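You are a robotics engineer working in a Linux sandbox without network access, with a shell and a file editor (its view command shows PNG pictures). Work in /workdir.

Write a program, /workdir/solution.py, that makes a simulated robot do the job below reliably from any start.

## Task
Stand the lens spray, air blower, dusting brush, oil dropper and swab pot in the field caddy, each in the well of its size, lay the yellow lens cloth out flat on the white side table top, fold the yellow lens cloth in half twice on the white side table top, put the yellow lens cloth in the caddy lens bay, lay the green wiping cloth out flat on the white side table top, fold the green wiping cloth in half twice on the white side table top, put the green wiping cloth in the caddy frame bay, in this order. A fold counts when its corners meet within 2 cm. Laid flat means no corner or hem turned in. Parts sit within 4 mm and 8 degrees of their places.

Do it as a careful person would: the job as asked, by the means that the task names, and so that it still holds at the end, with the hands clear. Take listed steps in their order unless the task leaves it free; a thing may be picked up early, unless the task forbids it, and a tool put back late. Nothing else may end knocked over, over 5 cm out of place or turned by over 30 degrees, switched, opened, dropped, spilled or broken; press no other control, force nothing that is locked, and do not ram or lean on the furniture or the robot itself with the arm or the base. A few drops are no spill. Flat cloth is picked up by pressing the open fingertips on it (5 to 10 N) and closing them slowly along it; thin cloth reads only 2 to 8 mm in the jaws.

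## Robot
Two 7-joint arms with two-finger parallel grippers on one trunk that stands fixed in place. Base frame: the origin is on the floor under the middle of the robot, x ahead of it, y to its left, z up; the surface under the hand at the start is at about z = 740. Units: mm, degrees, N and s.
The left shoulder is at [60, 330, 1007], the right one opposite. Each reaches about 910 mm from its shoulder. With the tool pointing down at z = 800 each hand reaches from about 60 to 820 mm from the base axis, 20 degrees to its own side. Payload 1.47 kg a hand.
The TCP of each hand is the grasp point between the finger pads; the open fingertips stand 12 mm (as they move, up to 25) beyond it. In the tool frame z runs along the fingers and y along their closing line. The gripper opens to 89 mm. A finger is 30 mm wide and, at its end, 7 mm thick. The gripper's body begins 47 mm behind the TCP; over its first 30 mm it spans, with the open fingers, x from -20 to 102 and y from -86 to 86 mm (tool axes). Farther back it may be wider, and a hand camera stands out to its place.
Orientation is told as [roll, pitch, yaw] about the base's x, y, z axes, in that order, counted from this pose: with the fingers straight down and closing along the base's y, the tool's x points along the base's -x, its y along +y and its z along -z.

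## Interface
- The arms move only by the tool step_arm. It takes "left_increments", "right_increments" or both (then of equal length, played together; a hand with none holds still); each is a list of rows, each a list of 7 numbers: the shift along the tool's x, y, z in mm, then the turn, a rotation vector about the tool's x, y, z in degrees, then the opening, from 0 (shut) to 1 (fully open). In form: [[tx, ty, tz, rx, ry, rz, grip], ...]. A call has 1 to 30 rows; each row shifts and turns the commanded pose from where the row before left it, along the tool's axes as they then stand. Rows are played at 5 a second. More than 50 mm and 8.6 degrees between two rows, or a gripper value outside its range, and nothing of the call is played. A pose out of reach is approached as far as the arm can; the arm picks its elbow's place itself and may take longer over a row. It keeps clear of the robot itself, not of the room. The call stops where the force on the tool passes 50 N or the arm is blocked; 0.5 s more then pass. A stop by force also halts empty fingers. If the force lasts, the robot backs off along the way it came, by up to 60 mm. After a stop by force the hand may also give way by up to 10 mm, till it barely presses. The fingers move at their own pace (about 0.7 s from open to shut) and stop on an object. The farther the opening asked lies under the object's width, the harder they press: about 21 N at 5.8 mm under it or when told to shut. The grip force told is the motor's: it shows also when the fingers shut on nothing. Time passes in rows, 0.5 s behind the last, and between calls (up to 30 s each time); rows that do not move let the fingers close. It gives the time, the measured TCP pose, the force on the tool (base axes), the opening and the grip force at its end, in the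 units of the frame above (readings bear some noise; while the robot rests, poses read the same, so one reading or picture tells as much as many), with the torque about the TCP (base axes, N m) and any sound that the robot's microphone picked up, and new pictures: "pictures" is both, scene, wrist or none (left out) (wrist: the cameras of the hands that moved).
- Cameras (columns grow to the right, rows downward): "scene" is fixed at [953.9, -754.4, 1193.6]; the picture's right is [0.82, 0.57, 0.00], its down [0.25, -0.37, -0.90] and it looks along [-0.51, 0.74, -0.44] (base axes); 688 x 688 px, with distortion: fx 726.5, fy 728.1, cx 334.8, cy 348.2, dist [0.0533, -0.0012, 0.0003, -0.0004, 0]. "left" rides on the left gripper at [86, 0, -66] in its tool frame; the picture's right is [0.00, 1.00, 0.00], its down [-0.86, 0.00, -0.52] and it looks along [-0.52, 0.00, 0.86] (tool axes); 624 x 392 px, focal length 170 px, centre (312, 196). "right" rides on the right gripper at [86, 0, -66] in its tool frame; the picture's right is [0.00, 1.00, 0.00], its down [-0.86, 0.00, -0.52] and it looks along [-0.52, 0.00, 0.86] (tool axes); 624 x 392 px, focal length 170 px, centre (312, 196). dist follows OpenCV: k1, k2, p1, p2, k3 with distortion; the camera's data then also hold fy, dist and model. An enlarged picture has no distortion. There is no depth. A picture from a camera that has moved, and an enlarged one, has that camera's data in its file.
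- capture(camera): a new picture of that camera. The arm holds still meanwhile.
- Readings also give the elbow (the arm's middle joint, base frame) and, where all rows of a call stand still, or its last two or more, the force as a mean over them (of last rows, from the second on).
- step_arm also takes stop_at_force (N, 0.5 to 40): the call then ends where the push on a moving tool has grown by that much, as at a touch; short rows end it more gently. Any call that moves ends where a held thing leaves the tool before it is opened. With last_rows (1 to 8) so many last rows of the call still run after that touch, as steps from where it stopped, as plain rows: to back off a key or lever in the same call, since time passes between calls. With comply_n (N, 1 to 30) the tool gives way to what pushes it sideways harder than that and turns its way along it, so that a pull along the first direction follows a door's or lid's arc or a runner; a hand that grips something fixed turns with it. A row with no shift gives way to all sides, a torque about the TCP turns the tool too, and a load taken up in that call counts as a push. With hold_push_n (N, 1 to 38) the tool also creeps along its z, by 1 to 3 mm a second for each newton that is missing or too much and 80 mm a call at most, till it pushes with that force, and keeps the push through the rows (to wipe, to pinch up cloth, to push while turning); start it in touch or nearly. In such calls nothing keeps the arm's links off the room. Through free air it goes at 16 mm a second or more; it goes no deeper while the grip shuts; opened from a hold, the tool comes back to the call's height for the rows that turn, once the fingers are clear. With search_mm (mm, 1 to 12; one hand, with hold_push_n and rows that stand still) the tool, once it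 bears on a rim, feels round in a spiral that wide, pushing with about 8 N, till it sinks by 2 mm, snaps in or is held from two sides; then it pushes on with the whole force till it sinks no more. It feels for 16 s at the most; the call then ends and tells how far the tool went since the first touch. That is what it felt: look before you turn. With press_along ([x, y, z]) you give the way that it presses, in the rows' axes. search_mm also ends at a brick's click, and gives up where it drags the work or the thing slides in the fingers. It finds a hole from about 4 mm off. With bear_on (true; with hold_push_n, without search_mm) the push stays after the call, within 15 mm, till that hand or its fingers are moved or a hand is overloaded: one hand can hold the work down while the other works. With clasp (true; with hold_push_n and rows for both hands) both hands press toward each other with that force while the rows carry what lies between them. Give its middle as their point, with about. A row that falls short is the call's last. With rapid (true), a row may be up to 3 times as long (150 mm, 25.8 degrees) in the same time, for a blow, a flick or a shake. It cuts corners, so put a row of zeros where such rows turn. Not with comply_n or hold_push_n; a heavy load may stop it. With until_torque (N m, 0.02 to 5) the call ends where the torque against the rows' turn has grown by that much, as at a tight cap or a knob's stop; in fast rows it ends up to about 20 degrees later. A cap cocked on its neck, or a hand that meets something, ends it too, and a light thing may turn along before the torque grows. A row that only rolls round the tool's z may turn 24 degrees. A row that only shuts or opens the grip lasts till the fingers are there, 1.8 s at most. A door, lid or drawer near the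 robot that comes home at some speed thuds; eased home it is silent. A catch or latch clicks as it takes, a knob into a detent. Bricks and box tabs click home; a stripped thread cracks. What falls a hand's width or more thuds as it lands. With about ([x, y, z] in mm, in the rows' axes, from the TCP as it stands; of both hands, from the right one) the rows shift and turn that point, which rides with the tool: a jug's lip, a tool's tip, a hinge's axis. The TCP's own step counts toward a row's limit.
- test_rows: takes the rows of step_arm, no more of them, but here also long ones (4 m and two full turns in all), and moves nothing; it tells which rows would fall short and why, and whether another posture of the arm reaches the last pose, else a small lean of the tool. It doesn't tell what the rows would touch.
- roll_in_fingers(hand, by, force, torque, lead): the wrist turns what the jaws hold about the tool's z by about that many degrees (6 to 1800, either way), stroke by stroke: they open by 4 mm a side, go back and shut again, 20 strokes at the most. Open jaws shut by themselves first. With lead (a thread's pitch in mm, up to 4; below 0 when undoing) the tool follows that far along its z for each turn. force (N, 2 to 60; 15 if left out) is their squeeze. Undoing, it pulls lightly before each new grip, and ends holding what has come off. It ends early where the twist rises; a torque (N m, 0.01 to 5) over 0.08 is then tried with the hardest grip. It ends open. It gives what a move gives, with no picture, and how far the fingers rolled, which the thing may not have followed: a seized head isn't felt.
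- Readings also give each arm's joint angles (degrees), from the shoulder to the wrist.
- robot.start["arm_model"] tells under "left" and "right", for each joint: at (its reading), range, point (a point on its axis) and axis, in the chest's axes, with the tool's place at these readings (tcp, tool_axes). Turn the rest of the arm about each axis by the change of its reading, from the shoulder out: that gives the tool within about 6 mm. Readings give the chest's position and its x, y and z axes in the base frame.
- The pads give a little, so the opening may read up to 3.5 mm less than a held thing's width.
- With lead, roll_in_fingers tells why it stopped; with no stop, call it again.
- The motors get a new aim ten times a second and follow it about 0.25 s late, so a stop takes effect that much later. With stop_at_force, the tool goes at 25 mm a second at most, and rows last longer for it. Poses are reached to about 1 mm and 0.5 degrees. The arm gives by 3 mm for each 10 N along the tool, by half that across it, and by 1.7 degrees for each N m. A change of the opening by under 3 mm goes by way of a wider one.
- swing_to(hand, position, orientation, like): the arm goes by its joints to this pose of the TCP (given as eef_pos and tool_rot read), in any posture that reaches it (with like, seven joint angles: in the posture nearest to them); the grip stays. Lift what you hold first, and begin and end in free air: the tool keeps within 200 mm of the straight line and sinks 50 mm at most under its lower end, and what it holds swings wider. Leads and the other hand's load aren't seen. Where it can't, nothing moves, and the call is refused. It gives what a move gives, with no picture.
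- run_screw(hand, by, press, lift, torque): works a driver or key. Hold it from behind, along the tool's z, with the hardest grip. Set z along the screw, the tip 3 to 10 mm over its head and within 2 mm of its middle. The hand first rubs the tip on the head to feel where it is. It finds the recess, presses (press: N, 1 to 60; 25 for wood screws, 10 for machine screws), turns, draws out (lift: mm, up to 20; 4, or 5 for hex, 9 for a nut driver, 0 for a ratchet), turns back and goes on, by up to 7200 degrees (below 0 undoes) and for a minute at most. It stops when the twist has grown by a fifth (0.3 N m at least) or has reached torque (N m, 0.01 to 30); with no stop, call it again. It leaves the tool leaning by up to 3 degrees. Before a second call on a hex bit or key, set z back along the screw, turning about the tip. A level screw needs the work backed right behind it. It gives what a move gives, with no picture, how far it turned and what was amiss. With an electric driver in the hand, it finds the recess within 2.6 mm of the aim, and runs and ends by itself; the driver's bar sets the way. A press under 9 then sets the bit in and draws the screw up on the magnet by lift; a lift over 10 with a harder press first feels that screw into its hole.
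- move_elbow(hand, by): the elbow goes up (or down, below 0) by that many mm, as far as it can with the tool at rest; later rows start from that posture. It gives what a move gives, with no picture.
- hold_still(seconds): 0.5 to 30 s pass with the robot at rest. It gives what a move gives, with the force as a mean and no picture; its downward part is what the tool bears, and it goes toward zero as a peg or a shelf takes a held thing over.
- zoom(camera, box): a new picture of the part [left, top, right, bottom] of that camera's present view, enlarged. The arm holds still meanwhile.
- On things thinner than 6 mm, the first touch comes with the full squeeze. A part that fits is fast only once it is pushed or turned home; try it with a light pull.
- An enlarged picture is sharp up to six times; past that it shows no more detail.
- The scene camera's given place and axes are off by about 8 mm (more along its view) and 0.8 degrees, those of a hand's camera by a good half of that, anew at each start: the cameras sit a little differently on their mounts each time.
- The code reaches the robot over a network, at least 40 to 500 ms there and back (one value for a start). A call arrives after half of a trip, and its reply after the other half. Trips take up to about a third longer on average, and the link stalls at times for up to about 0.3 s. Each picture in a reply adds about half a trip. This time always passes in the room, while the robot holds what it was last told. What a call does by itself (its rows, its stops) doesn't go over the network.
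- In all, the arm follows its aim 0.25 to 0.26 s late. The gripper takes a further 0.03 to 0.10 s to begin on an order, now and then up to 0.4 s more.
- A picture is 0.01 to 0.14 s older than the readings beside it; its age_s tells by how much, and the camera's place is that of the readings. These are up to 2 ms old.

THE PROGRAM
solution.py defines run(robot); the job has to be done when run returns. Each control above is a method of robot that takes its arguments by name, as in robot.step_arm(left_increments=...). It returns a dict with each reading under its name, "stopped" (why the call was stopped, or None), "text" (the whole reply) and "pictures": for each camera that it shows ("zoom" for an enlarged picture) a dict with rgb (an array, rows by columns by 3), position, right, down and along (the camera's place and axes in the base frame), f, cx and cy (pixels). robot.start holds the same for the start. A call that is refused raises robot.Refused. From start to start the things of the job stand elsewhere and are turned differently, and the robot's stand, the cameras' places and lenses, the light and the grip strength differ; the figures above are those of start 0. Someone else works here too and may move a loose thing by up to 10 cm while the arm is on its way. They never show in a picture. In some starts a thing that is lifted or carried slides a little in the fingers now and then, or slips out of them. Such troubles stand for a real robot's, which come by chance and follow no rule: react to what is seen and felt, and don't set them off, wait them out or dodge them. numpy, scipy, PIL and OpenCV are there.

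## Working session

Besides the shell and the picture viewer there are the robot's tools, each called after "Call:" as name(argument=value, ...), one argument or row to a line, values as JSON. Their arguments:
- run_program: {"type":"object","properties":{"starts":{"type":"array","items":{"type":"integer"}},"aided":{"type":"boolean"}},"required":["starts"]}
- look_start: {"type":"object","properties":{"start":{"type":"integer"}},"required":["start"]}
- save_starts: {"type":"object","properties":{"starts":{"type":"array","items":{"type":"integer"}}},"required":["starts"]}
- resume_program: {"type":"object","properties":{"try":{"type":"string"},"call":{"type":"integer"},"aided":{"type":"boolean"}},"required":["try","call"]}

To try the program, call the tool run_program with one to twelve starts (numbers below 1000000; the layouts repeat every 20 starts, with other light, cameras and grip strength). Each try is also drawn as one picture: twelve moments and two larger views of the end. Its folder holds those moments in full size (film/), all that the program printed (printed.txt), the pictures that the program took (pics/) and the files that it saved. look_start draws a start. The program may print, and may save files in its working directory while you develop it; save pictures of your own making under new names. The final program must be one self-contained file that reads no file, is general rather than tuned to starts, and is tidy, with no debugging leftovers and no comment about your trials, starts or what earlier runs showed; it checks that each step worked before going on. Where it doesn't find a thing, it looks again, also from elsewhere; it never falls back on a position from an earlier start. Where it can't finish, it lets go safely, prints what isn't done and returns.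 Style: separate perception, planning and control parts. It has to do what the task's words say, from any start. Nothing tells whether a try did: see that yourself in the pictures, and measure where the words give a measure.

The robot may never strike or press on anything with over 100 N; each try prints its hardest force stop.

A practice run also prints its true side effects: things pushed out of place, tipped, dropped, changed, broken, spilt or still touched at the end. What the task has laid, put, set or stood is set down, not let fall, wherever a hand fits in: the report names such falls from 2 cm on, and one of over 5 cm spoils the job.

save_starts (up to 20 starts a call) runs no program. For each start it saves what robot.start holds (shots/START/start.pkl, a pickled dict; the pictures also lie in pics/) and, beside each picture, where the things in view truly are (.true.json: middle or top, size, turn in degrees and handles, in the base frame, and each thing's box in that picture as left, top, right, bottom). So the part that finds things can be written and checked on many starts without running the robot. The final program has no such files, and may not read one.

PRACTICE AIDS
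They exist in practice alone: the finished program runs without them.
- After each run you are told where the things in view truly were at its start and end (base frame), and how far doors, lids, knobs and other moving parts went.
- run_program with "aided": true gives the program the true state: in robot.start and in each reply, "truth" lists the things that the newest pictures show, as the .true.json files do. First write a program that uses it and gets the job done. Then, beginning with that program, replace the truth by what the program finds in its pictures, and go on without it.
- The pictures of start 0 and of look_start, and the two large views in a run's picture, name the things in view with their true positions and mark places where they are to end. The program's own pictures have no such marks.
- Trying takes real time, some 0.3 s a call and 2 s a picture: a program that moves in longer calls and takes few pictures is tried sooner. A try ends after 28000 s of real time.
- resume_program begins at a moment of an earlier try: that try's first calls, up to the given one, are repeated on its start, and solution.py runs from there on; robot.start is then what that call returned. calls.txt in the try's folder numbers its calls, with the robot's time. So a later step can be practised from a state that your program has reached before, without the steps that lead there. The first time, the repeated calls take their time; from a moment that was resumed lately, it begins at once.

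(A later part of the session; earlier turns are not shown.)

Call:
run_program(
  starts=[300,301,302,303,304,305,306,307,308,309,310,311],
  aided=false,
)

```text
start 300: the program ran to its end; ended at 1689 s after 710 calls; force stops 0; side effects: none; picture: runs/085_start300/film.png
truly, at the start (base frame, mm): dusting brush middle [456.0, 71.0, 785.0], turned 96.0 degrees; lens spray middle [407.0, -5.0, 790.0], turned -105.0 degrees; oil dropper middle [397.0, 150.0, 772.0], turned -116.0 degrees; air blower middle [592.0, 2.0, 799.0], turned -49.0 degrees; swab pot middle [536.0, 107.0, 780.0], turned -37.0 degrees; yellow lens cloth middle [467.0, 313.0, 755.0], its own corners [[390.0, 347.0, 741.0], [441.0, 320.0, 741.0], [547.0, 216.0, 741.0], [405.0, 314.0, 760.0]], 27% lying open; white side table top top [610.0, 99.0, 740.0], turned -90.0 degrees; caddy lens bay top [444.0, -177.0, 744.0], turned -90.0 degrees; green wiping cloth middle [614.0, 323.0, 757.0], its own corners [[648.0, 371.0, 741.0], [671.0, 303.0, 742.0], [655.0, 306.0, 780.0], [521.0, 348.0, 741.0]], 26% lying open; caddy frame bay top [609.0, -177.0, 744.0], turned -90.0 degrees; field caddy middle [588.0, -177.0, 757.0], turned -90.0 degrees; green key cap middle [383.0, -365.0, 775.0], turned -90.0 degrees; stub aerial middle [545.0, -349.0, 795.0], turned -90.0 degrees; round cell middle [433.0, -415.0, 781.0], turned -90.0 degrees; red key cap middle [383.0, -415.0, 775.0], turned -90.0 degrees; stub aerial middle [545.0, -393.0, 795.0], turned -90.0 degrees
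truly, at the end (base frame, mm): dusting brush middle [717.0, -117.0, 789.0], turned 56.0 degrees; lens spray middle [717.0, -176.0, 793.0], turned -135.0 degrees; oil dropper middle [716.0, -237.0, 776.0], turned -163.0 degrees; air blower middle [781.0, -134.0, 803.0], turned -66.0 degrees; swab pot middle [779.0, -219.0, 784.0], turned -86.0 degrees; yellow lens cloth middle [450.0, -175.0, 749.0], its own corners [[397.0, -241.0, 746.0], [387.0, -223.0, 752.0], [386.0, -236.0, 745.0], [401.0, -237.0, 748.0]], 25% lying open; white side table top top [610.0, 99.0, 740.0], turned -90.0 degrees; caddy lens bay top [444.0, -177.0, 744.0], turned -90.0 degrees; green wiping cloth middle [602.0, -179.0, 749.0], its own corners [[548.0, -240.0, 753.0], [551.0, -252.0, 748.0], [546.0, -250.0, 746.0], [552.0, -235.0, 760.0]], 26% lying open; caddy frame bay top [609.0, -177.0, 744.0], turned -90.0 degrees; green key cap middle [383.0, -365.0, 775.0], turned -90.0 degrees; red key cap middle [383.0, -415.0, 775.0], turned -90.0 degrees; round cell middle [433.0, -415.0, 781.0], turned -90.0 degrees; round cell middle [485.0, -415.0, 781.0], turned -90.0 degrees; menu knob middle [383.0, -467.0, 778.0], turned -90.0 degrees; stub aerial middle [545.0, -349.0, 795.0], turned -90.0 degrees
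truly, parts that move: bench scale tare button slides from 0 (shut) to 2 (open) mm: -0 at the start, -0 to -0 on the way, -0 at the end; servo tester switch turns from -22 (shut) to 22 (open) degrees: -22 at the start, -22 to -22 on the way, -22 at the end
Done: look over the table
Done: stand the five tools in their wells
The yellow lens cloth is not neat after the way to its bay: it measures [140. 141.] mm.
The yellow lens cloth is not neat after the first fold: it measures [134. 270.] mm.
The yellow lens cloth lies in its bay and measures [133. 134.] mm.
Done: lay flat, fold and stow the yellow lens cloth
The green wiping cloth lies in its bay and measures [133. 143.] mm.
Done: lay flat, fold and stow the green wiping cloth

start 301: the program ran to its end; ended at 793 s after 325 calls; force stops 0; side effects: none; picture: runs/085_start301/film.png
truly, at the start (base frame, mm): dusting brush middle [451.0, 97.0, 785.0], turned 59.0 degrees; lens spray middle [601.0, 62.0, 790.0], turned 105.0 degrees; oil dropper middle [577.0, 140.0, 772.0], turned -123.0 degrees; air blower middle [456.0, 20.0, 799.0], turned -97.0 degrees; swab pot middle [531.0, 72.0, 780.0], turned 120.0 degrees; yellow lens cloth middle [517.0, 313.0, 755.0], its own corners [[440.0, 346.0, 741.0], [491.0, 320.0, 741.0], [597.0, 216.0, 741.0], [455.0, 313.0, 760.0]], 27% lying open; white side table top top [660.0, 98.0, 740.0], turned -90.0 degrees; caddy lens bay top [494.0, -177.0, 744.0], turned -90.0 degrees; green wiping cloth middle [665.0, 322.0, 757.0], its own corners [[698.0, 371.0, 741.0], [721.0, 303.0, 742.0], [705.0, 305.0, 780.0], [571.0, 347.0, 741.0]], 26% lying open; caddy frame bay top [659.0, -177.0, 744.0], turned -90.0 degrees; field caddy middle [638.0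, -177.0, 757.0], turned -90.0 degrees; green key cap middle [433.0, -365.0, 775.0], turned -90.0 degrees; stub aerial middle [595.0, -349.0, 795.0], turned -90.0 degrees; stub aerial middle [595.0, -393.0, 795.0], turned -90.0 degrees; round cell middle [483.0, -415.0, 781.0], turned -90.0 degrees; red key cap middle [433.0, -415.0, 775.0], turned -90.0 degrees
truly, at the end (base frame, mm): dusting brush middle [766.0, -117.0, 789.0], turned 1.0 degrees; lens spray middle [766.0, -178.0, 793.0], turned 120.0 degrees; oil dropper middle [767.0, -237.0, 776.0], turned -167.0 degrees; air blower middle [830.0, -135.0, 803.0], turned -122.0 degrees; swab pot middle [829.0, -221.0, 784.0], turned 72.0 degrees; yellow lens cloth middle [504.0, -177.0, 749.0], its own corners [[444.0, -238.0, 746.0], [483.0, -201.0, 748.0], [448.0, -241.0, 745.0], [447.0, -237.0, 745.0]], 24% lying open; white side table top top [660.0, 98.0, 740.0], turned -90.0 degrees; caddy lens bay top [494.0, -177.0, 744.0], turned -90.0 degrees; green wiping cloth middle [657.0, -181.0, 749.0], its own corners [[590.0, -245.0, 755.0], [615.0, -250.0, 746.0], [601.0, -242.0, 747.0], [608.0, -245.0, 756.0]], 26% lying open; caddy frame bay top [659.0, -177.0, 744.0], turned -90.0 degrees; green key cap middle [433.0, -365.0, 775.0], turned -90.0 degrees; red key cap middle [433.0, -415.0, 775.0], turned -90.0 degrees; round cell middle [483.0, -415.0, 781.0], turned -90.0 degrees; menu knob middle [433.0, -467.0, 778.0], turned -90.0 degrees; round cell middle [535.0, -415.0, 781.0], turned -90.0 degrees; cell holder middle [515.0, -415.0, 771.0], turned -90.0 degrees
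truly, parts that move: bench scale tare button slides from 0 (shut) to 2 (open) mm: -0 at the start, -0 to -0 on the way, -0 at the end; servo tester switch turns from -22 (shut) to 22 (open) degrees: -22 at the start, -22 to -22 on the way, -22 at the end
Done: look over the table
Done: stand the five tools in their wells
The yellow lens cloth lies in its bay and measures [124. 135.] mm.
Done: lay flat, fold and stow the yellow lens cloth
The green wiping cloth lies in its bay and measures [134. 139.] mm.
Done: lay flat, fold and stow the green wiping cloth

start 302: the program ran to its end; ended at 1565 s after 651 calls; force stops 0; side effects: none; picture: runs/085_start302/film.png
truly, at the start (base frame, mm): dusting brush middle [517.0, 192.0, 785.0], turned 102.0 degrees; lens spray middle [575.0, -49.0, 790.0], turned 116.0 degrees; oil dropper middle [390.0, 39.0, 772.0], turned -101.0 degrees; air blower middle [649.0, 73.0, 799.0], turned -11.0 degrees; swab pot middle [495.0, 6.0, 780.0], turned 53.0 degrees; yellow lens cloth middle [517.0, 313.0, 755.0], its own corners [[440.0, 346.0, 741.0], [491.0, 320.0, 741.0], [597.0, 216.0, 741.0], [455.0, 313.0, 760.0]], 27% lying open; white side table top top [660.0, 98.0, 740.0], turned -90.0 degrees; caddy lens bay top [494.0, -177.0, 744.0], turned -90.0 degrees; green wiping cloth middle [665.0, 322.0, 757.0], its own corners [[698.0, 371.0, 741.0], [721.0, 303.0, 742.0], [705.0, 305.0, 780.0], [571.0, 347.0, 741.0]], 26% lying open; caddy frame bay top [659.0, -177.0, 744.0], turned -90.0 degrees; green key cap middle [433.0, -365.0, 775.0], turned -90.0 degrees; field caddy middle [638.0, -177.0, 757.0], turned -90.0 degrees; stub aerial middle [595.0, -349.0, 795.0], turned -90.0 degrees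; round cell middle [483.0, -415.0, 781.0], turned -90.0 degrees; red key cap middle [433.0, -415.0, 775.0], turned -90.0 degrees; stub aerial middle [595.0, -393.0, 795.0], turned -90.0 degrees
truly, at the end (base frame, mm): dusting brush middle [765.0, -117.0, 789.0], turned 54.0 degrees; lens spray middle [766.0, -178.0, 793.0], turned 57.0 degrees; oil dropper middle [765.0, -238.0, 776.0], turned -142.0 degrees; air blower middle [829.0, -134.0, 803.0], turned -31.0 degrees; swab pot middle [831.0, -220.0, 784.0], turned 8.0 degrees; yellow lens cloth middle [504.0, -177.0, 749.0], its own corners [[446.0, -231.0, 753.0], [436.0, -216.0, 756.0], [444.0, -235.0, 752.0], [434.0, -230.0, 745.0]], 24% lying open; white side table top top [660.0, 98.0, 740.0], turned -90.0 degrees; caddy lens bay top [494.0, -177.0, 744.0], turned -90.0 degrees; green wiping cloth middle [669.0, -180.0, 750.0], its own corners [[613.0, -245.0, 749.0], [612.0, -242.0, 745.0], [609.0, -243.0, 753.0], [606.0, -237.0, 749.0]], 25% lying open; caddy frame bay top [659.0, -177.0, 744.0], turned -90.0 degrees; green key cap middle [433.0, -365.0, 775.0], turned -90.0 degrees; red key cap middle [433.0, -415.0, 775.0], turned -90.0 degrees; round cell middle [483.0, -415.0, 781.0], turned -90.0 degrees; menu knob middle [433.0, -467.0, 778.0], turned -90.0 degrees; round cell middle [535.0, -415.0, 781.0], turned -90.0 degrees; cell holder middle [515.0, -415.0, 771.0], turned -90.0 degrees
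truly, parts that move: bench scale tare button slides from 0 (shut) to 2 (open) mm: -0 at the start, -0 to -0 on the way, -0 at the end; servo tester switch turns from -22 (shut) to 22 (open) degrees: -22 at the start, -22 to -22 on the way, -22 at the end
Done: look over the table
Done: stand the five tools in their wells
The yellow lens cloth is not neat after evening its corners: it measures [127. 136.] mm.
The yellow lens cloth is not neat after evening its corners: it measures [129. 136.] mm.
The yellow lens cloth lies in its bay and measures [126. 136.] mm.
Done: lay flat, fold and stow the yellow lens cloth
The green wiping cloth is not neat after evening its corners: it measures [134. 141.] mm.
The green wiping cloth lies in its bay and measures [131. 136.] mm.
Done: lay flat, fold and stow the green wiping cloth

start 303: the program ran to its end; ended at 1846 s after 822 calls; force stops 0; side effects: none; picture: runs/085_start303/film.png
truly, at the start (base frame, mm): dusting brush middle [638.0, 56.0, 785.0], turned 119.0 degrees; lens spray middle [643.0, 110.0, 790.0], turned -98.0 degrees; oil dropper middle [620.0, -11.0, 772.0], turned 145.0 degrees; air blower middle [688.0, -30.0, 799.0], turned 94.0 degrees; swab pot middle [533.0, 149.0, 780.0], turned 50.0 degrees; yellow lens cloth middle [517.0, 313.0, 755.0], its own corners [[440.0, 346.0, 741.0], [491.0, 320.0, 741.0], [597.0, 216.0, 741.0], [455.0, 313.0, 760.0]], 27% lying open; white side table top top [660.0, 98.0, 740.0], turned -90.0 degrees; caddy lens bay top [494.0, -177.0, 744.0], turned -90.0 degrees; green wiping cloth middle [665.0, 322.0, 757.0], its own corners [[698.0, 371.0, 741.0], [721.0, 303.0, 742.0], [705.0, 305.0, 780.0], [571.0, 347.0, 741.0]], 26%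 lying open; caddy frame bay top [659.0, -177.0, 744.0], turned -90.0 degrees; field caddy middle [638.0, -177.0, 757.0], turned -90.0 degrees; stub aerial middle [595.0, -349.0, 795.0], turned -90.0 degrees; green key cap middle [433.0, -365.0, 775.0], turned -90.0 degrees; stub aerial middle [595.0, -393.0, 795.0], turned -90.0 degrees; round cell middle [483.0, -415.0, 781.0], turned -90.0 degrees; red key cap middle [433.0, -415.0, 775.0], turned -90.0 degrees
truly, at the end (base frame, mm): dusting brush middle [766.0, -117.0, 789.0], turned 82.0 degrees; lens spray middle [766.0, -178.0, 793.0], turned -167.0 degrees; oil dropper middle [767.0, -238.0, 776.0], turned 122.0 degrees; air blower middle [830.0, -133.0, 803.0], turned 78.0 degrees; swab pot middle [829.0, -219.0, 784.0], turned -1.0 degrees; yellow lens cloth middle [486.0, -183.0, 748.0], its own corners [[441.0, -252.0, 766.0], [431.0, -237.0, 760.0], [441.0, -243.0, 758.0], [430.0, -237.0, 744.0]], 26% lying open; white side table top top [660.0, 98.0, 740.0], turned -90.0 degrees; caddy lens bay top [494.0, -177.0, 744.0], turned -90.0 degrees; green wiping cloth middle [663.0, -180.0, 751.0], its own corners [[594.0, -234.0, 766.0], [628.0, -216.0, 749.0], [606.0, -218.0, 745.0], [629.0, -215.0, 764.0]], 24% lying open; caddy frame bay top [659.0, -177.0, 744.0], turned -90.0 degrees; green key cap middle [433.0, -365.0, 775.0], turned -90.0 degrees; red key cap middle [433.0, -415.0, 775.0], turned -90.0 degrees; round cell middle [483.0, -415.0, 781.0], turned -90.0 degrees; menu knob middle [433.0, -467.0, 778.0], turned -90.0 degrees; round cell middle [535.0, -415.0, 781.0], turned -90.0 degrees; cell holder middle [515.0, -415.0, 771.0], turned -90.0 degrees
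truly, parts that move: bench scale tare button slides from 0 (shut) to 2 (open) mm: -0 at the start, -0 to -0 on the way, -0 at the end; servo tester switch turns from -22 (shut) to 22 (open) degrees: -22 at the start, -22 to -22 on the way, -22 at the end
Done: look over the table
Done: stand the five tools in their wells
The yellow lens cloth lies in its bay and measures [134. 140.] mm.
Done: lay flat, fold and stow the yellow lens cloth
The green wiping cloth is not neat after evening its corners: it measures [130. 144.] mm.
The green wiping cloth is not neat after evening its corners: it measures [133. 143.] mm.
The green wiping cloth is not neat after the first fold: it measures [252. 256.] mm.
The green wiping cloth lies in its bay and measures [129. 137.] mm.
Done: lay flat, fold and stow the green wiping cloth

start 304: the program ran to its end; ended at 1241 s after 544 calls; force stops 0; side effects: none; picture: runs/085_start304/film.png
truly, at the start (base frame, mm): dusting brush middle [413.0, 228.0, 785.0], turned 14.0 degrees; lens spray middle [291.0, 83.0, 790.0], turned -128.0 degrees; oil dropper middle [365.0, 228.0, 772.0], turned 165.0 degrees; air blower middle [426.0, 86.0, 799.0], turned -48.0 degrees; swab pot middle [584.0, 158.0, 780.0], turned 41.0 degrees; yellow lens cloth middle [417.0, 413.0, 755.0], its own corners [[340.0, 447.0, 741.0], [391.0, 420.0, 741.0], [497.0, 316.0, 741.0], [355.0, 414.0, 760.0]], 27% lying open; white side table top top [560.0, 198.0, 740.0], turned -90.0 degrees; caddy lens bay top [394.0, -77.0, 744.0], turned -90.0 degrees; green wiping cloth middle [564.0, 423.0, 757.0], its own corners [[598.0, 471.0, 741.0], [621.0, 403.0, 742.0], [605.0, 406.0, 780.0], [471.0, 448.0, 741.0]], 26% lying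 open; caddy frame bay top [559.0, -77.0, 744.0], turned -90.0 degrees; field caddy middle [538.0, -77.0, 757.0], turned -90.0 degrees; stub aerial middle [495.0, -249.0, 795.0], turned -90.0 degrees; stub aerial middle [495.0, -293.0, 795.0], turned -90.0 degrees; green key cap middle [333.0, -265.0, 775.0], turned -90.0 degrees; round cell middle [435.0, -315.0, 781.0], turned -90.0 degrees; round cell middle [383.0, -315.0, 781.0], turned -90.0 degrees
truly, at the end (base frame, mm): dusting brush middle [665.0, -17.0, 789.0], turned 2.0 degrees; lens spray middle [665.0, -77.0, 793.0], turned -176.0 degrees; oil dropper middle [665.0, -137.0, 776.0], turned 121.0 degrees; air blower middle [730.0, -34.0, 803.0], turned -83.0 degrees; swab pot middle [729.0, -120.0, 784.0], turned -5.0 degrees; yellow lens cloth middle [388.0, -79.0, 750.0], its own corners [[317.0, -140.0, 745.0], [334.0, -126.0, 751.0], [331.0, -133.0, 749.0], [318.0, -132.0, 746.0]], 26% lying open; white side table top top [560.0, 198.0, 740.0], turned -90.0 degrees; caddy lens bay top [394.0, -77.0, 744.0], turned -90.0 degrees; green wiping cloth middle [568.0, -74.0, 749.0], its own corners [[509.0, -138.0, 754.0], [514.0, -137.0, 747.0], [514.0, -138.0, 745.0], [512.0, -137.0, 757.0]], 24% lying open; caddy frame bay top [559.0, -77.0, 744.0], turned -90.0 degrees; round cell middle [383.0, -315.0, 781.0], turned -90.0 degrees; red key cap middle [333.0, -315.0, 775.0], turned -90.0 degrees; green key cap middle [333.0, -265.0, 775.0], turned -90.0 degrees; round cell middle [435.0, -315.0, 781.0], turned -90.0 degrees; menu knob middle [333.0, -367.0, 778.0], turned -90.0 degrees; cell holder middle [415.0, -315.0, 771.0], turned -90.0 degrees
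truly, parts that move: bench scale tare button slides from 0 (shut) to 2 (open) mm: -0 at the start, -0 to -0 on the way, -0 at the end; servo tester switch turns from -22 (shut) to 22 (open) degrees: -22 at the start, -22 to -22 on the way, -22 at the end
Done: look over the table
Done: stand the five tools in their wells
The yellow lens cloth is not neat after the way to its bay: it measures [152. 227.] mm.
The yellow lens cloth lies in its bay and measures [133. 135.] mm.
Done: lay flat, fold and stow the yellow lens cloth
The green wiping cloth lies in its bay and measures [131. 133.] mm.
Done: lay flat, fold and stow the green wiping cloth

start 305: the program ran to its end; ended at 2113 s after 977 calls; force stops 0; side effects: none; picture: runs/085_start305/film.png
truly, at the start (base frame, mm): dusting brush middle [407.0, 149.0, 785.0], turned 146.0 degrees; lens spray middle [452.0, 12.0, 790.0], turned 65.0 degrees; oil dropper middle [306.0, -47.0, 772.0], turned -72.0 degrees; air blower middle [540.0, 40.0, 799.0], turned -49.0 degrees; swab pot middle [361.0, 44.0, 780.0], turned 62.0 degrees; yellow lens cloth middle [417.0, 313.0, 755.0], its own corners [[340.0, 347.0, 741.0], [391.0, 320.0, 741.0], [497.0, 216.0, 741.0], [355.0, 313.0, 760.0]], 27% lying open; white side table top top [560.0, 98.0, 740.0], turned -90.0 degrees; caddy lens bay top [394.0, -177.0, 744.0], turned -90.0 degrees; green wiping cloth middle [565.0, 322.0, 757.0], its own corners [[598.0, 371.0, 741.0], [621.0, 303.0, 742.0], [605.0, 305.0, 780.0], [471.0, 347.0, 741.0]], 26% lying open; caddy frame bay top [559.0, -177.0, 744.0], turned -90.0 degrees; field caddy middle [538.0, -177.0, 757.0], turned -90.0 degrees; stub aerial middle [495.0, -349.0, 795.0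], turned -90.0 degrees; green key cap middle [333.0, -365.0, 775.0], turned -90.0 degrees; stub aerial middle [495.0, -393.0, 795.0], turned -90.0 degrees
truly, at the end (base frame, mm): dusting brush middle [667.0, -117.0, 789.0], turned 149.0 degrees; lens spray middle [666.0, -176.0, 793.0], turned 73.0 degrees; oil dropper middle [665.0, -237.0, 776.0], turned -157.0 degrees; air blower middle [730.0, -134.0, 803.0], turned -70.0 degrees; swab pot middle [730.0, -221.0, 784.0], turned 6.0 degrees; yellow lens cloth middle [404.0, -176.0, 749.0], its own corners [[345.0, -241.0, 747.0], [347.0, -237.0, 750.0], [343.0, -235.0, 752.0], [346.0, -223.0, 752.0]], 25% lying open; white side table top top [560.0, 98.0, 740.0], turned -90.0 degrees; caddy lens bay top [394.0, -177.0, 744.0], turned -90.0 degrees; green wiping cloth middle [562.0, -175.0, 750.0], its own corners [[505.0, -242.0, 751.0], [509.0, -240.0, 752.0], [514.0, -240.0, 758.0], [513.0, -241.0, 748.0]], 25% lying open; caddy frame bay top [559.0, -177.0, 744.0], turned -90.0 degrees; green key cap middle [333.0, -365.0, 775.0], turned -90.0 degrees; round cell middle [383.0, -415.0, 781.0], turned -90.0 degrees; stub aerial middle [495.0, -349.0, 795.0], turned -90.0 degrees; red key cap middle [333.0, -415.0, 775.0], turned -90.0 degrees; round cell middle [435.0, -415.0, 781.0], turned -90.0 degrees; stub aerial middle [495.0, -393.0, 795.0], turned -90.0 degrees
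truly, parts that move: servo tester switch turns from -22 (shut) to 22 (open) degrees: -22 at the start, -22 to -22 on the way, -22 at the end; bench scale tare button slides from 0 (shut) to 2 (open) mm: -0 at the start, -0 to -0 on the way, -0 at the end
Done: look over the table
Done: stand the five tools in their wells
The yellow lens cloth is not neat after evening its corners: it measures [128. 148.] mm.
The yellow lens cloth lies in its bay and measures [127. 135.] mm.
Done: lay flat, fold and stow the yellow lens cloth
The green wiping cloth is not neat after the way to its bay: it measures [136. 152.] mm.
The green wiping cloth is not neat after the way to its bay: it measures [134. 141.] mm.
The green wiping cloth is not neat after evening its corners: it measures [130. 138.] mm.
The green wiping cloth lies in its bay and measures [132. 135.] mm.
Done: lay flat, fold and stow the green wiping cloth

start 306: the program ran to its end; ended at 1380 s after 615 calls; force stops 0; side effects: none; picture: runs/085_start306/film.png
truly, at the start (base frame, mm): dusting brush middle [458.0, 131.0, 785.0], turned 6.0 degrees; lens spray middle [373.0, 95.0, 790.0], turned -11.0 degrees; oil dropper middle [407.0, 168.0, 772.0], turned 25.0 degrees; air blower middle [540.0, 118.0, 799.0], turned -167.0 degrees; swab pot middle [463.0, 38.0, 780.0], turned 129.0 degrees; yellow lens cloth middle [418.0, 363.0, 755.0], its own corners [[340.0, 397.0, 741.0], [391.0, 370.0, 741.0], [497.0, 266.0, 741.0], [355.0, 363.0, 760.0]], 27% lying open; white side table top top [560.0, 148.0, 740.0], turned -90.0 degrees; caddy lens bay top [394.0, -127.0, 744.0], turned -90.0 degrees; green wiping cloth middle [565.0, 372.0, 757.0], its own corners [[598.0,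 421.0, 741.0], [621.0, 353.0, 742.0], [605.0, 355.0, 780.0], [471.0, 397.0, 741.0]], 26% lying open; caddy frame bay top [559.0, -127.0, 744.0], turned -90.0 degrees; field caddy middle [538.0, -127.0, 757.0], turned -90.0 degrees; stub aerial middle [495.0, -299.0, 795.0], turned -90.0 degrees; stub aerial middle [495.0, -343.0, 795.0], turned -90.0 degrees; green key cap middle [333.0, -315.0, 775.0], turned -90.0 degrees; round cell middle [435.0, -365.0, 781.0], turned -90.0 degrees; round cell middle [383.0, -365.0, 781.0], turned -90.0 degrees
truly, at the end (base frame, mm): dusting brush middle [666.0, -68.0, 789.0], turned -86.0 degrees; lens spray middle [666.0, -128.0, 793.0], turned -51.0 degrees; oil dropper middle [666.0, -188.0, 776.0], turned -17.0 degrees; air blower middle [730.0, -83.0, 803.0], turned -171.0 degrees; swab pot middle [731.0, -171.0, 784.0], turned 79.0 degrees; yellow lens cloth middle [391.0, -137.0, 750.0], its own corners [[351.0, -215.0, 755.0], [346.0, -203.0, 745.0], [353.0, -212.0, 754.0], [348.0, -203.0, 750.0]], 25% lying open; white side table top top [560.0, 148.0, 740.0], turned -90.0 degrees; caddy lens bay top [394.0, -127.0, 744.0], turned -90.0 degrees; green wiping cloth middle [557.0, -121.0, 749.0], its own corners [[487.0, -181.0, 750.0], [498.0, -180.0, 748.0], [497.0, -175.0, 747.0], [504.0, -179.0, 757.0]], 26% lying open; caddy frame bay top [559.0, -127.0, 744.0], turned -90.0 degrees; green key cap middle [333.0, -315.0, 775.0], turned -90.0 degrees; round cell middle [383.0, -365.0, 781.0], turned -90.0 degrees; red key cap middle [333.0, -365.0, 775.0], turned -90.0 degrees; round cell middle [435.0, -365.0, 781.0], turned -90.0 degrees; stub aerial middle [495.0, -299.0, 795.0], turned -90.0 degrees; cell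 holder middle [415.0, -365.0, 771.0], turned -90.0 degrees
truly, parts that move: bench scale tare button slides from 0 (shut) to 2 (open) mm: -0 at the start, -0 to -0 on the way, -0 at the end; servo tester switch turns from -22 (shut) to 22 (open) degrees: -22 at the start, -22 to -22 on the way, -22 at the end
Done: look over the table
Done: stand the five tools in their wells
The yellow lens cloth lies in its bay and measures [133. 136.] mm.
Done: lay flat, fold and stow the yellow lens cloth
The green wiping cloth is not neat after evening its corners: it measures [133. 138.] mm.
The green wiping cloth is not neat after evening its corners: it measures [132. 139.] mm.
The green wiping cloth lies in its bay and measures [133. 138.] mm.
Done: lay flat, fold and stow the green wiping cloth

start 307: the program ran to its end; ended at 855 s after 398 calls; force stops 0; side effects: none; picture: runs/085_start307/film.png
truly, at the start (base frame, mm): dusting brush middle [555.0, 134.0, 785.0], turned 59.0 degrees; lens spray middle [365.0, 235.0, 790.0], turned -18.0 degrees; oil dropper middle [402.0, 67.0, 772.0], turned -84.0 degrees; air blower middle [455.0, -1.0, 799.0], turned 161.0 degrees; swab pot middle [581.0, -31.0, 780.0], turned 153.0 degrees; yellow lens cloth middle [467.0, 313.0, 755.0], its own corners [[390.0, 347.0, 741.0], [441.0, 320.0, 741.0], [547.0, 216.0, 741.0], [405.0, 314.0, 760.0]], 27% lying open; white side table top top [610.0, 99.0, 740.0], turned -90.0 degrees; caddy lens bay top [444.0, -177.0, 744.0], turned -90.0 degrees; green wiping cloth middle [614.0, 323.0, 757.0], its own corners [[648.0, 371.0, 741.0], [671.0, 303.0, 742.0], [655.0, 306.0, 780.0], [521.0, 348.0, 741.0]], 26% lying open; caddy frame bay top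 [609.0, -177.0, 744.0], turned -90.0 degrees; field caddy middle [588.0, -177.0, 757.0], turned -90.0 degrees; stub aerial middle [545.0, -349.0, 795.0], turned -90.0 degrees; green key cap middle [383.0, -365.0, 775.0], turned -90.0 degrees; stub aerial middle [545.0, -393.0, 795.0], turned -90.0 degrees; round cell middle [433.0, -415.0, 781.0], turned -90.0 degrees; round cell middle [485.0, -415.0, 781.0], turned -90.0 degrees
truly, at the end (base frame, mm): dusting brush middle [716.0, -116.0, 789.0], turned 14.0 degrees; lens spray middle [715.0, -177.0, 793.0], turned -66.0 degrees; oil dropper middle [717.0, -237.0, 776.0], turned -125.0 degrees; air blower middle [780.0, -134.0, 803.0], turned 136.0 degrees; swab pot middle [779.0, -221.0, 784.0], turned 118.0 degrees; yellow lens cloth middle [448.0, -179.0, 748.0], its own corners [[387.0, -244.0, 748.0], [395.0, -243.0, 745.0], [383.0, -235.0, 751.0], [390.0, -233.0, 749.0]], 26% lying open; white side table top top [610.0, 99.0, 740.0], turned -90.0 degrees; caddy lens bay top [444.0, -177.0, 744.0], turned -90.0 degrees; green wiping cloth middle [618.0, -179.0, 751.0], its own corners [[560.0, -241.0, 750.0], [559.0, -234.0, 751.0], [574.0, -252.0, 745.0], [572.0, -248.0, 745.0]], 25% lying open; caddy frame bay top [609.0, -177.0, 744.0], turned -90.0 degrees; green key cap middle [383.0, -365.0, 775.0], turned -90.0 degrees; red key cap middle [383.0, -415.0, 775.0], turned -90.0 degrees; round cell middle [433.0, -415.0, 781.0], turned -90.0 degrees; round cell middle [485.0, -415.0, 781.0], turned -90.0 degrees; menu knob middle [383.0, -467.0, 778.0], turned -90.0 degrees; stub aerial middle [545.0, -349.0, 795.0], turned -90.0 degrees
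truly, parts that move: bench scale tare button slides from 0 (shut) to 2 (open) mm: -0 at the start, -0 to -0 on the way, -0 at the end; servo tester switch turns from -22 (shut) to 22 (open) degrees: -22 at the start, -22 to -22 on the way, -22 at the end
Done: look over the table
Done: stand the five tools in their wells
The yellow lens cloth lies in its bay and measures [133. 134.] mm.
Done: lay flat, fold and stow the yellow lens cloth
The green wiping cloth lies in its bay and measures [131. 141.] mm.
Done: lay flat, fold and stow the green wiping cloth

start 308: the program ran to its end; ended at 2397 s after 1111 calls; force stops 0; side effects: none; picture: runs/085_start308/film.png
truly, at the start (base frame, mm): dusting brush middle [279.0, -22.0, 785.0], turned -9.0 degrees; lens spray middle [399.0, 25.0, 790.0], turned -123.0 degrees; oil dropper middle [564.0, 3.0, 772.0], turned 16.0 degrees; air blower middle [466.0, -20.0, 799.0], turned 77.0 degrees; swab pot middle [322.0, 143.0, 780.0], turned 116.0 degrees; yellow lens cloth middle [367.0, 313.0, 755.0], its own corners [[290.0, 347.0, 741.0], [341.0, 320.0, 741.0], [447.0, 216.0, 741.0], [305.0, 313.0, 760.0]], 27% lying open; white side table top top [510.0, 98.0, 740.0], turned -90.0 degrees; caddy lens bay top [344.0, -177.0, 744.0], turned -90.0 degrees; green wiping cloth middle [515.0, 322.0, 757.0], its own corners [[548.0, 371.0, 741.0], [571.0, 303.0, 742.0], [555.0, 305.0, 780.0], [421.0, 347.0, 741.0]], 26% lying open; caddy frame bay top [509.0, -177.0, 744.0], turned -90.0 degrees; field caddy middle [488.0, -177.0, 757.0], turned -90.0 degrees; stub aerial middle [445.0, -349.0, 795.0], turned -90.0 degrees; stub aerial middle [445.0, -393.0, 795.0], turned -90.0 degrees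; green key cap middle [283.0, -365.0, 775.0], turned -90.0 degrees
truly, at the end (base frame, mm): dusting brush middle [617.0, -118.0, 789.0], turned -33.0 degrees; lens spray middle [616.0, -178.0, 793.0], turned -153.0 degrees; oil dropper middle [616.0, -238.0, 776.0], turned -8.0 degrees; air blower middle [679.0, -134.0, 803.0], turned 58.0 degrees; swab pot middle [680.0, -220.0, 784.0], turned 59.0 degrees; yellow lens cloth middle [343.0, -183.0, 749.0], its own corners [[282.0, -241.0, 756.0], [285.0, -242.0, 752.0], [288.0, -255.0, 745.0], [303.0, -224.0, 750.0]], 26% lying open; white side table top top [510.0, 98.0, 740.0], turned -90.0 degrees; caddy lens bay top [344.0, -177.0, 744.0], turned -90.0 degrees; green wiping cloth middle [514.0, -178.0, 751.0], its own corners [[449.0, -243.0, 753.0], [456.0, -237.0, 748.0], [460.0, -242.0, 746.0], [480.0, -221.0, 778.0]], 24% lying open; caddy frame bay top [509.0, -177.0, 744.0], turned -90.0 degrees; stub aerial middle [445.0, -349.0, 795.0], turned -90.0 degrees; stub aerial middle [445.0, -393.0, 795.0], turned -90.0 degrees; green key cap middle [283.0, -365.0, 775.0], turned -90.0 degrees; round cell middle [333.0, -415.0, 781.0], turned -90.0 degrees; round cell middle [385.0, -415.0, 781.0], turned -90.0 degrees; cell holder middle [365.0, -415.0, 771.0], turned -90.0 degrees
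truly, parts that move: bench scale tare button slides from 0 (shut) to 2 (open) mm: -0 at the start, -0 to -0 on the way, -0 at the end; servo tester switch turns from -22 (shut) to 22 (open) degrees: -22 at the start, -22 to -22 on the way, -22 at the end
Done: look over the table
Done: stand the five tools in their wells
The yellow lens cloth is not neat after evening its corners: it measures [134. 136.] mm.
The yellow lens cloth is not neat after the second fold: it measures [121. 151.] mm.
The yellow lens cloth lies in its bay and measures [135. 138.] mm.
Done: lay flat, fold and stow the yellow lens cloth
The green wiping cloth is not neat after evening its corners: it measures [139. 143.] mm.
The green wiping cloth is not neat after the way to its bay: it measures [137. 141.] mm.
The green wiping cloth lies in its bay and measures [132. 133.] mm.
Done: lay flat, fold and stow the green wiping cloth

start 309: the program ran to its end; ended at 1228 s after 488 calls; force stops 0; side effects: none; picture: runs/085_start309/film.png
truly, at the start (base frame, mm): dusting brush middle [457.0, 141.0, 785.0], turned -69.0 degrees; lens spray middle [427.0, 4.0, 790.0], turned -84.0 degrees; oil dropper middle [349.0, 75.0, 772.0], turned 46.0 degrees; air blower middle [348.0, 9.0, 799.0], turned 62.0 degrees; swab pot middle [599.0, 5.0, 780.0], turned 141.0 degrees; yellow lens cloth middle [417.0, 313.0, 755.0], its own corners [[340.0, 347.0, 741.0], [391.0, 320.0, 741.0], [497.0, 216.0, 741.0], [355.0, 314.0, 760.0]], 27% lying open; white side table top top [560.0, 99.0, 740.0], turned -90.0 degrees; caddy lens bay top [394.0, -177.0, 744.0], turned -90.0 degrees; green wiping cloth middle [564.0, 323.0, 757.0], its own corners [[598.0, 371.0, 741.0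], [621.0, 303.0, 742.0], [605.0, 306.0, 780.0], [471.0, 348.0, 741.0]], 26% lying open; caddy frame bay top [559.0, -177.0, 744.0], turned -90.0 degrees; field caddy middle [538.0, -177.0, 757.0], turned -90.0 degrees; stub aerial middle [495.0, -349.0, 795.0], turned -90.0 degrees; green key cap middle [333.0, -365.0, 775.0], turned -90.0 degrees
truly, at the end (base frame, mm): dusting brush middle [665.0, -118.0, 789.0], turned -119.0 degrees; lens spray middle [666.0, -178.0, 793.0], turned -162.0 degrees; oil dropper middle [667.0, -237.0, 776.0], turned 0.0 degrees; air blower middle [730.0, -134.0, 803.0], turned 29.0 degrees; swab pot middle [730.0, -221.0, 784.0], turned 104.0 degrees; yellow lens cloth middle [400.0, -175.0, 749.0], its own corners [[340.0, -236.0, 747.0], [346.0, -231.0, 755.0], [334.0, -232.0, 750.0], [333.0, -223.0, 751.0]], 26% lying open; white side table top top [560.0, 99.0, 740.0], turned -90.0 degrees; caddy lens bay top [394.0, -177.0, 744.0], turned -90.0 degrees; green wiping cloth middle [559.0, -178.0, 750.0], its own corners [[488.0, -234.0, 752.0], [502.0, -233.0, 747.0], [498.0, -235.0, 746.0], [494.0, -229.0, 760.0]], 25% lying open; caddy frame bay top [559.0, -177.0, 744.0], turned -90.0 degrees; green key cap middle [333.0, -365.0, 775.0], turned -90.0 degrees; round cell middle [383.0, -415.0, 781.0], turned -90.0 degrees; stub aerial middle [495.0, -349.0, 795.0], turned -90.0 degrees; red key cap middle [333.0, -415.0, 775.0], turned -90.0 degrees; round cell middle [435.0, -415.0, 781.0], turned -90.0 degrees; stub aerial middle [495.0, -393.0, 795.0], turned -90.0 degrees
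truly, parts that move: bench scale tare button slides from 0 (shut) to 2 (open) mm: -0 at the start, -0 to -0 on the way, -0 at the end; servo tester switch turns from -22 (shut) to 22 (open) degrees: -22 at the start, -22 to -22 on the way, -22 at the end
Done: look over the table
Done: stand the five tools in their wells
The yellow lens cloth is not neat after the way to its bay: it measures [133. 143.] mm.
The yellow lens cloth lies in its bay and measures [131. 132.] mm.
Done: lay flat, fold and stow the yellow lens cloth
The green wiping cloth lies in its bay and measures [132. 136.] mm.
Done: lay flat, fold and stow the green wiping cloth

start 310: the program ran to its end; ended at 1657 s after 732 calls; force stops 0; side effects: none; picture: runs/085_start310/film.png
truly, at the start (base frame, mm): dusting brush middle [457.0, 147.0, 785.0], turned 90.0 degrees; lens spray middle [321.0, 61.0, 790.0], turned 78.0 degrees; oil dropper middle [476.0, 104.0, 772.0], turned 117.0 degrees; air blower middle [485.0, 39.0, 799.0], turned 68.0 degrees; swab pot middle [537.0, 178.0, 780.0], turned -178.0 degrees; yellow lens cloth middle [368.0, 363.0, 755.0], its own corners [[290.0, 397.0, 741.0], [341.0, 370.0, 741.0], [447.0, 266.0, 741.0], [305.0, 363.0, 760.0]], 27% lying open; white side table top top [510.0, 148.0, 740.0], turned -90.0 degrees; caddy lens bay top [344.0, -127.0, 744.0], turned -90.0 degrees; green wiping cloth middle [515.0, 372.0, 757.0], its own corners [[548.0, 421.0, 741.0], [571.0, 353.0, 742.0], [555.0, 355.0, 780.0], [421.0, 397.0, 741.0]], 26% lying open; caddy frame bay top [509.0, -127.0, 744.0], turned -90.0 degrees; field caddy middle [488.0, -127.0, 757.0], turned -90.0 degrees; stub aerial middle [445.0, -299.0, 795.0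], turned -90.0 degrees; stub aerial middle [445.0, -343.0, 795.0], turned -90.0 degrees; bench scale middle [595.0, -335.0, 769.0], turned -90.0 degrees; green key cap middle [283.0, -315.0, 775.0], turned -90.0 degrees; round cell middle [385.0, -365.0, 781.0], turned -90.0 degrees
truly, at the end (base frame, mm): dusting brush middle [615.0, -66.0, 789.0], turned 106.0 degrees; lens spray middle [617.0, -127.0, 793.0], turned 37.0 degrees; oil dropper middle [615.0, -187.0, 776.0], turned 85.0 degrees; air blower middle [681.0, -84.0, 803.0], turned 44.0 degrees; swab pot middle [681.0, -170.0, 784.0], turned 129.0 degrees; yellow lens cloth middle [351.0, -126.0, 749.0], its own corners [[286.0, -185.0, 748.0], [299.0, -185.0, 750.0], [298.0, -189.0, 746.0], [296.0, -187.0, 747.0]], 25% lying open; white side table top top [510.0, 148.0, 740.0], turned -90.0 degrees; caddy lens bay top [344.0, -127.0, 744.0], turned -90.0 degrees; green wiping cloth middle [516.0, -128.0, 750.0], its own corners [[458.0, -196.0, 753.0], [470.0, -194.0, 745.0], [459.0, -185.0, 761.0], [465.0, -179.0, 758.0]], 25% lying open; caddy frame bay top [509.0, -127.0, 744.0], turned -90.0 degrees; stub aerial middle [445.0, -299.0, 795.0], turned -90.0 degrees; stub aerial middle [445.0, -343.0, 795.0], turned -90.0 degrees; round cell middle [385.0, -365.0, 781.0], turned -90.0 degrees; round cell middle [333.0, -365.0, 781.0], turned -90.0 degrees; stub aerial middle [445.0, -387.0, 795.0], turned -90.0 degrees; green key cap middle [283.0, -315.0, 775.0], turned -90.0 degrees
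truly, parts that move: bench scale tare button slides from 0 (shut) to 2 (open) mm: -0 at the start, -0 to -0 on the way, -0 at the end; servo tester switch turns from -22 (shut) to 22 (open) degrees: -22 at the start, -22 to -22 on the way, -22 at the end
Done: look over the table
Done: stand the five tools in their wells
The yellow lens cloth lies in its bay and measures [131. 134.] mm.
Done: lay flat, fold and stow the yellow lens cloth
The green wiping cloth is not neat after evening its corners: it measures [132. 137.] mm.
The green wiping cloth is not neat after evening its corners: it measures [143. 144.] mm.
The green wiping cloth lies in its bay and measures [133. 137.] mm.
Done: lay flat, fold and stow the green wiping cloth

start 311: the program ran to its end; ended at 2634 s after 1019 calls; force stops 0; side effects: none; picture: runs/085_start311/film.png
truly, at the start (base frame, mm): dusting brush middle [529.0, -36.0, 785.0], turned -104.0 degrees; lens spray middle [318.0, 3.0, 790.0], turned 138.0 degrees; oil dropper middle [349.0, 77.0, 772.0], turned 167.0 degrees; air blower middle [405.0, 59.0, 799.0], turned 167.0 degrees; swab pot middle [626.0, 116.0, 780.0], turned -82.0 degrees; yellow lens cloth middle [417.0, 313.0, 755.0], its own corners [[340.0, 347.0, 741.0], [391.0, 320.0, 741.0], [497.0, 216.0, 741.0], [355.0, 313.0, 760.0]], 27% lying open; white side table top top [560.0, 98.0, 740.0], turned -90.0 degrees; caddy lens bay top [394.0, -177.0, 744.0], turned -90.0 degrees; green wiping cloth middle [565.0, 322.0, 757.0], its own corners [[598.0, 371.0, 741.0], [621.0, 303.0, 742.0], [605.0, 305.0, 780.0], [471.0, 347.0, 741.0]], 26% lying open; caddy frame bay top [559.0, -177.0, 744.0], turned -90.0 degrees; field caddy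 middle [538.0, -177.0, 757.0], turned -90.0 degrees; stub aerial middle [495.0, -349.0, 795.0], turned -90.0 degrees; stub aerial middle [495.0, -393.0, 795.0], turned -90.0 degrees; green key cap middle [333.0, -365.0, 775.0], turned -90.0 degrees; round cell middle [435.0, -415.0, 781.0], turned -90.0 degrees; round cell middle [383.0, -415.0, 781.0], turned -90.0 degrees
truly, at the end (base frame, mm): dusting brush middle [665.0, -118.0, 789.0], turned -112.0 degrees; lens spray middle [667.0, -178.0, 793.0], turned 100.0 degrees; oil dropper middle [666.0, -237.0, 776.0], turned 116.0 degrees; air blower middle [730.0, -135.0, 803.0], turned 165.0 degrees; swab pot middle [731.0, -221.0, 784.0], turned -126.0 degrees; yellow lens cloth middle [408.0, -181.0, 749.0], its own corners [[351.0, -244.0, 747.0], [347.0, -242.0, 745.0], [352.0, -242.0, 748.0], [360.0, -238.0, 750.0]], 24% lying open; white side table top top [560.0, 98.0, 740.0], turned -90.0 degrees; caddy lens bay top [394.0, -177.0, 744.0], turned -90.0 degrees; green wiping cloth middle [568.0, -176.0, 751.0], its own corners [[514.0, -248.0, 745.0], [506.0, -234.0, 753.0], [536.0, -215.0, 750.0], [510.0, -224.0, 745.0]], 25% lying open; caddy frame bay top [559.0, -177.0, 744.0], turned -90.0 degrees; green key cap middle [333.0, -365.0, 775.0], turned -90.0 degrees; round cell middle [383.0, -415.0, 781.0], turned -90.0 degrees; stub aerial middle [495.0, -349.0, 795.0], turned -90.0 degrees; red key cap middle [333.0, -415.0, 775.0], turned -90.0 degrees; round cell middle [435.0, -415.0, 781.0], turned -90.0 degrees; stub aerial middle [495.0, -393.0, 795.0], turned -90.0 degrees
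truly, parts that move: bench scale tare button slides from 0 (shut) to 2 (open) mm: -0 at the start, -0 to -0 on the way, -0 at the end; servo tester switch turns from -22 (shut) to 22 (open) degrees: -22 at the start, -22 to -22 on the way, -22 at the end
Done: look over the table
Done: stand the five tools in their wells
The yellow lens cloth is not neat after the second fold: it measures [133. 151.] mm.
The yellow lens cloth lies in its bay and measures [127. 132.] mm.
Done: lay flat, fold and stow the yellow lens cloth
The green wiping cloth is not neat after evening its corners: it measures [126. 141.] mm.
The green wiping cloth is not neat after the way to its bay: it measures [135. 143.] mm.
The green wiping cloth lies in its bay and measures [136. 137.] mm.
Done: lay flat, fold and stow the green wiping cloth
```

```bash
cd /workdir && cat > /tmp/ev85.py <<'E'
import numpy as np, itertools
D={300:([[397,-241,746],[387,-223,752],[386,-236,745],[401,-237,748]],[[548,-240,753],[551,-252,748],[546,-250,746],[552,-235,760]]),
301:([[444,-238,746],[483,-201,748],[448,-241,745],[447,-237,745]],[[590,-245,755],[615,-250,746],[601,-242,747],[608,-245,756]]),
302:([[446,-231,753],[436,-216,756],[444,-235,752],[434,-230,745]],[[613,-245,749],[612,-242,745],[609,-243,753],[606,-237,749]]),
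303:([[441,-252,766],[431,-237,760],[441,-243,758],[430,-237,744]],[[594,-234,766],[628,-216,749],[606,-218,745],[629,-215,764]]),
304:([[317,-140,745],[334,-126,751],[331,-133,749],[318,-132,746]],[[509,-138,754],[514,-137,747],[514,-138,745],[512,-137,757]]),
305:([[345,-241,747],[347,-237,750],[343,-235,752],[346,-223,752]],[[505,-242,751],[509,-240,752],[514,-240,758],[513,-241,748]]),
306:([[351,-215,755],[346,-203,745],[353,-212,754],[348,-203,750]],[[487,-181,750],[498,-180,748],[497,-175,747],[504,-179,757]]),
307:([[387,-244,748],[395,-243,745],[383,-235,751],[390,-233,749]],[[560,-241,750],[559,-234,751],[574,-252,745],[572,-248,745]]),
308:([[282,-241,756],[285,-242,752],[288,-255,745],[303,-224,750]],[[449,-243,753],[456,-237,748],[460,-242,746],[480,-221,778]]),
309:([[340,-236,747],[346,-231,755],[334,-232,750],[333,-223,751]],[[488,-234,752],[502,-233,747],[498,-235,746],[494,-229,760]]),
310:([[286,-185,748],[299,-185,750],[298,-189,746],[296,-187,747]],[[458,-196,753],[470,-194,745],[459,-185,761],[465,-179,758]]),
311:([[351,-244,747],[347,-242,745],[352,-242,748],[360,-238,750]],[[514,-248,745],[506,-234,753],[536,-215,750],[510,-224,745]])}
for n,cs in D.items():
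    out=[]
    for c in cs:
        c=np.array(c,float); d=lambda k:max(np.linalg.norm((a-b)[:k]) for a,b in itertools.combinations(c,2))
        out.append((round(d(2),1),round(d(3),1)))
    print(n,out,'xy ok' if max(o[0] for o in out)<=20 else '', '3d ok' if max(o[1] for o in out)<=20 else '')
E
python3 /tmp/ev85.py; ls runs/085_start300; cat runs/085_start300/printed.txt | tail; ls -la --time-style=full-iso runs/085_start3*/film.png | awk '{print $7,$9}'; cmp solution.py /tmp/solution_085.py && echo same
```

```text
300 [(np.float64(20.6), np.float64(21.4)), (np.float64(17.0), np.float64(21.4))]  
301 [(np.float64(53.8), np.float64(53.8)), (np.float64(25.5), np.float64(27.0))]  
302 [(np.float64(20.6), np.float64(21.0)), (np.float64(10.6), np.float64(10.6))]  
303 [(np.float64(18.6), np.float64(28.8)), (np.float64(39.8), np.float64(42.1))]  
304 [(np.float64(22.0), np.float64(22.8)), (np.float64(5.1), np.float64(12.2))]  
305 [(np.float64(18.0), np.float64(18.7)), (np.float64(9.2), np.float64(11.6))] xy ok 3d ok
306 [(np.float64(13.0), np.float64(16.4)), (np.float64(17.1), np.float64(18.5))] xy ok 3d ok
307 [(np.float64(14.4), np.float64(15.6)), (np.float64(23.4), np.float64(24.2))]  
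308 [(np.float64(34.4), np.float64(34.8)), (np.float64(38.0), np.float64(45.5))]  
309 [(np.float64(15.3), np.float64(15.8)), (np.float64(14.0), np.float64(15.8))] xy ok 3d ok
310 [(np.float64(13.0), np.float64(13.2)), (np.float64(18.4), np.float64(21.4))] xy ok 
311 [(np.float64(13.6), np.float64(14.5)), (np.float64(39.7), np.float64(40.0))]  
calls.txt
film
film.png
pics
printed.txt
solution.py
Done: look over the table
Done: stand the five tools in their wells
The yellow lens cloth is not neat after the way to its bay: it measures [140. 141.] mm.
The yellow lens cloth is not neat after the first fold: it measures [134. 270.] mm.
The yellow lens cloth lies in its bay and measures [133. 134.] mm.
Done: lay flat, fold and stow the yellow lens cloth
The green wiping cloth lies in its bay and measures [133. 143.] mm.
Done: lay flat, fold and stow the green wiping cloth
00:00:00.000000000 runs/085_start300/film.png
00:00:00.000000000 runs/085_start301/film.png
00:00:00.000000000 runs/085_start302/film.png
00:00:00.000000000 runs/085_start303/film.png
00:00:00.000000000 runs/085_start304/film.png
00:00:00.000000000 runs/085_start305/film.png
00:00:00.000000000 runs/085_start306/film.png
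00:00:00.000000000 runs/085_start307/film.png
00:00:00.000000000 runs/085_start308/film.png
00:00:00.000000000 runs/085_start309/film.png
00:00:00.000000000 runs/085_start310/film.png
00:00:00.000000000 runs/085_start311/film.png
same
```

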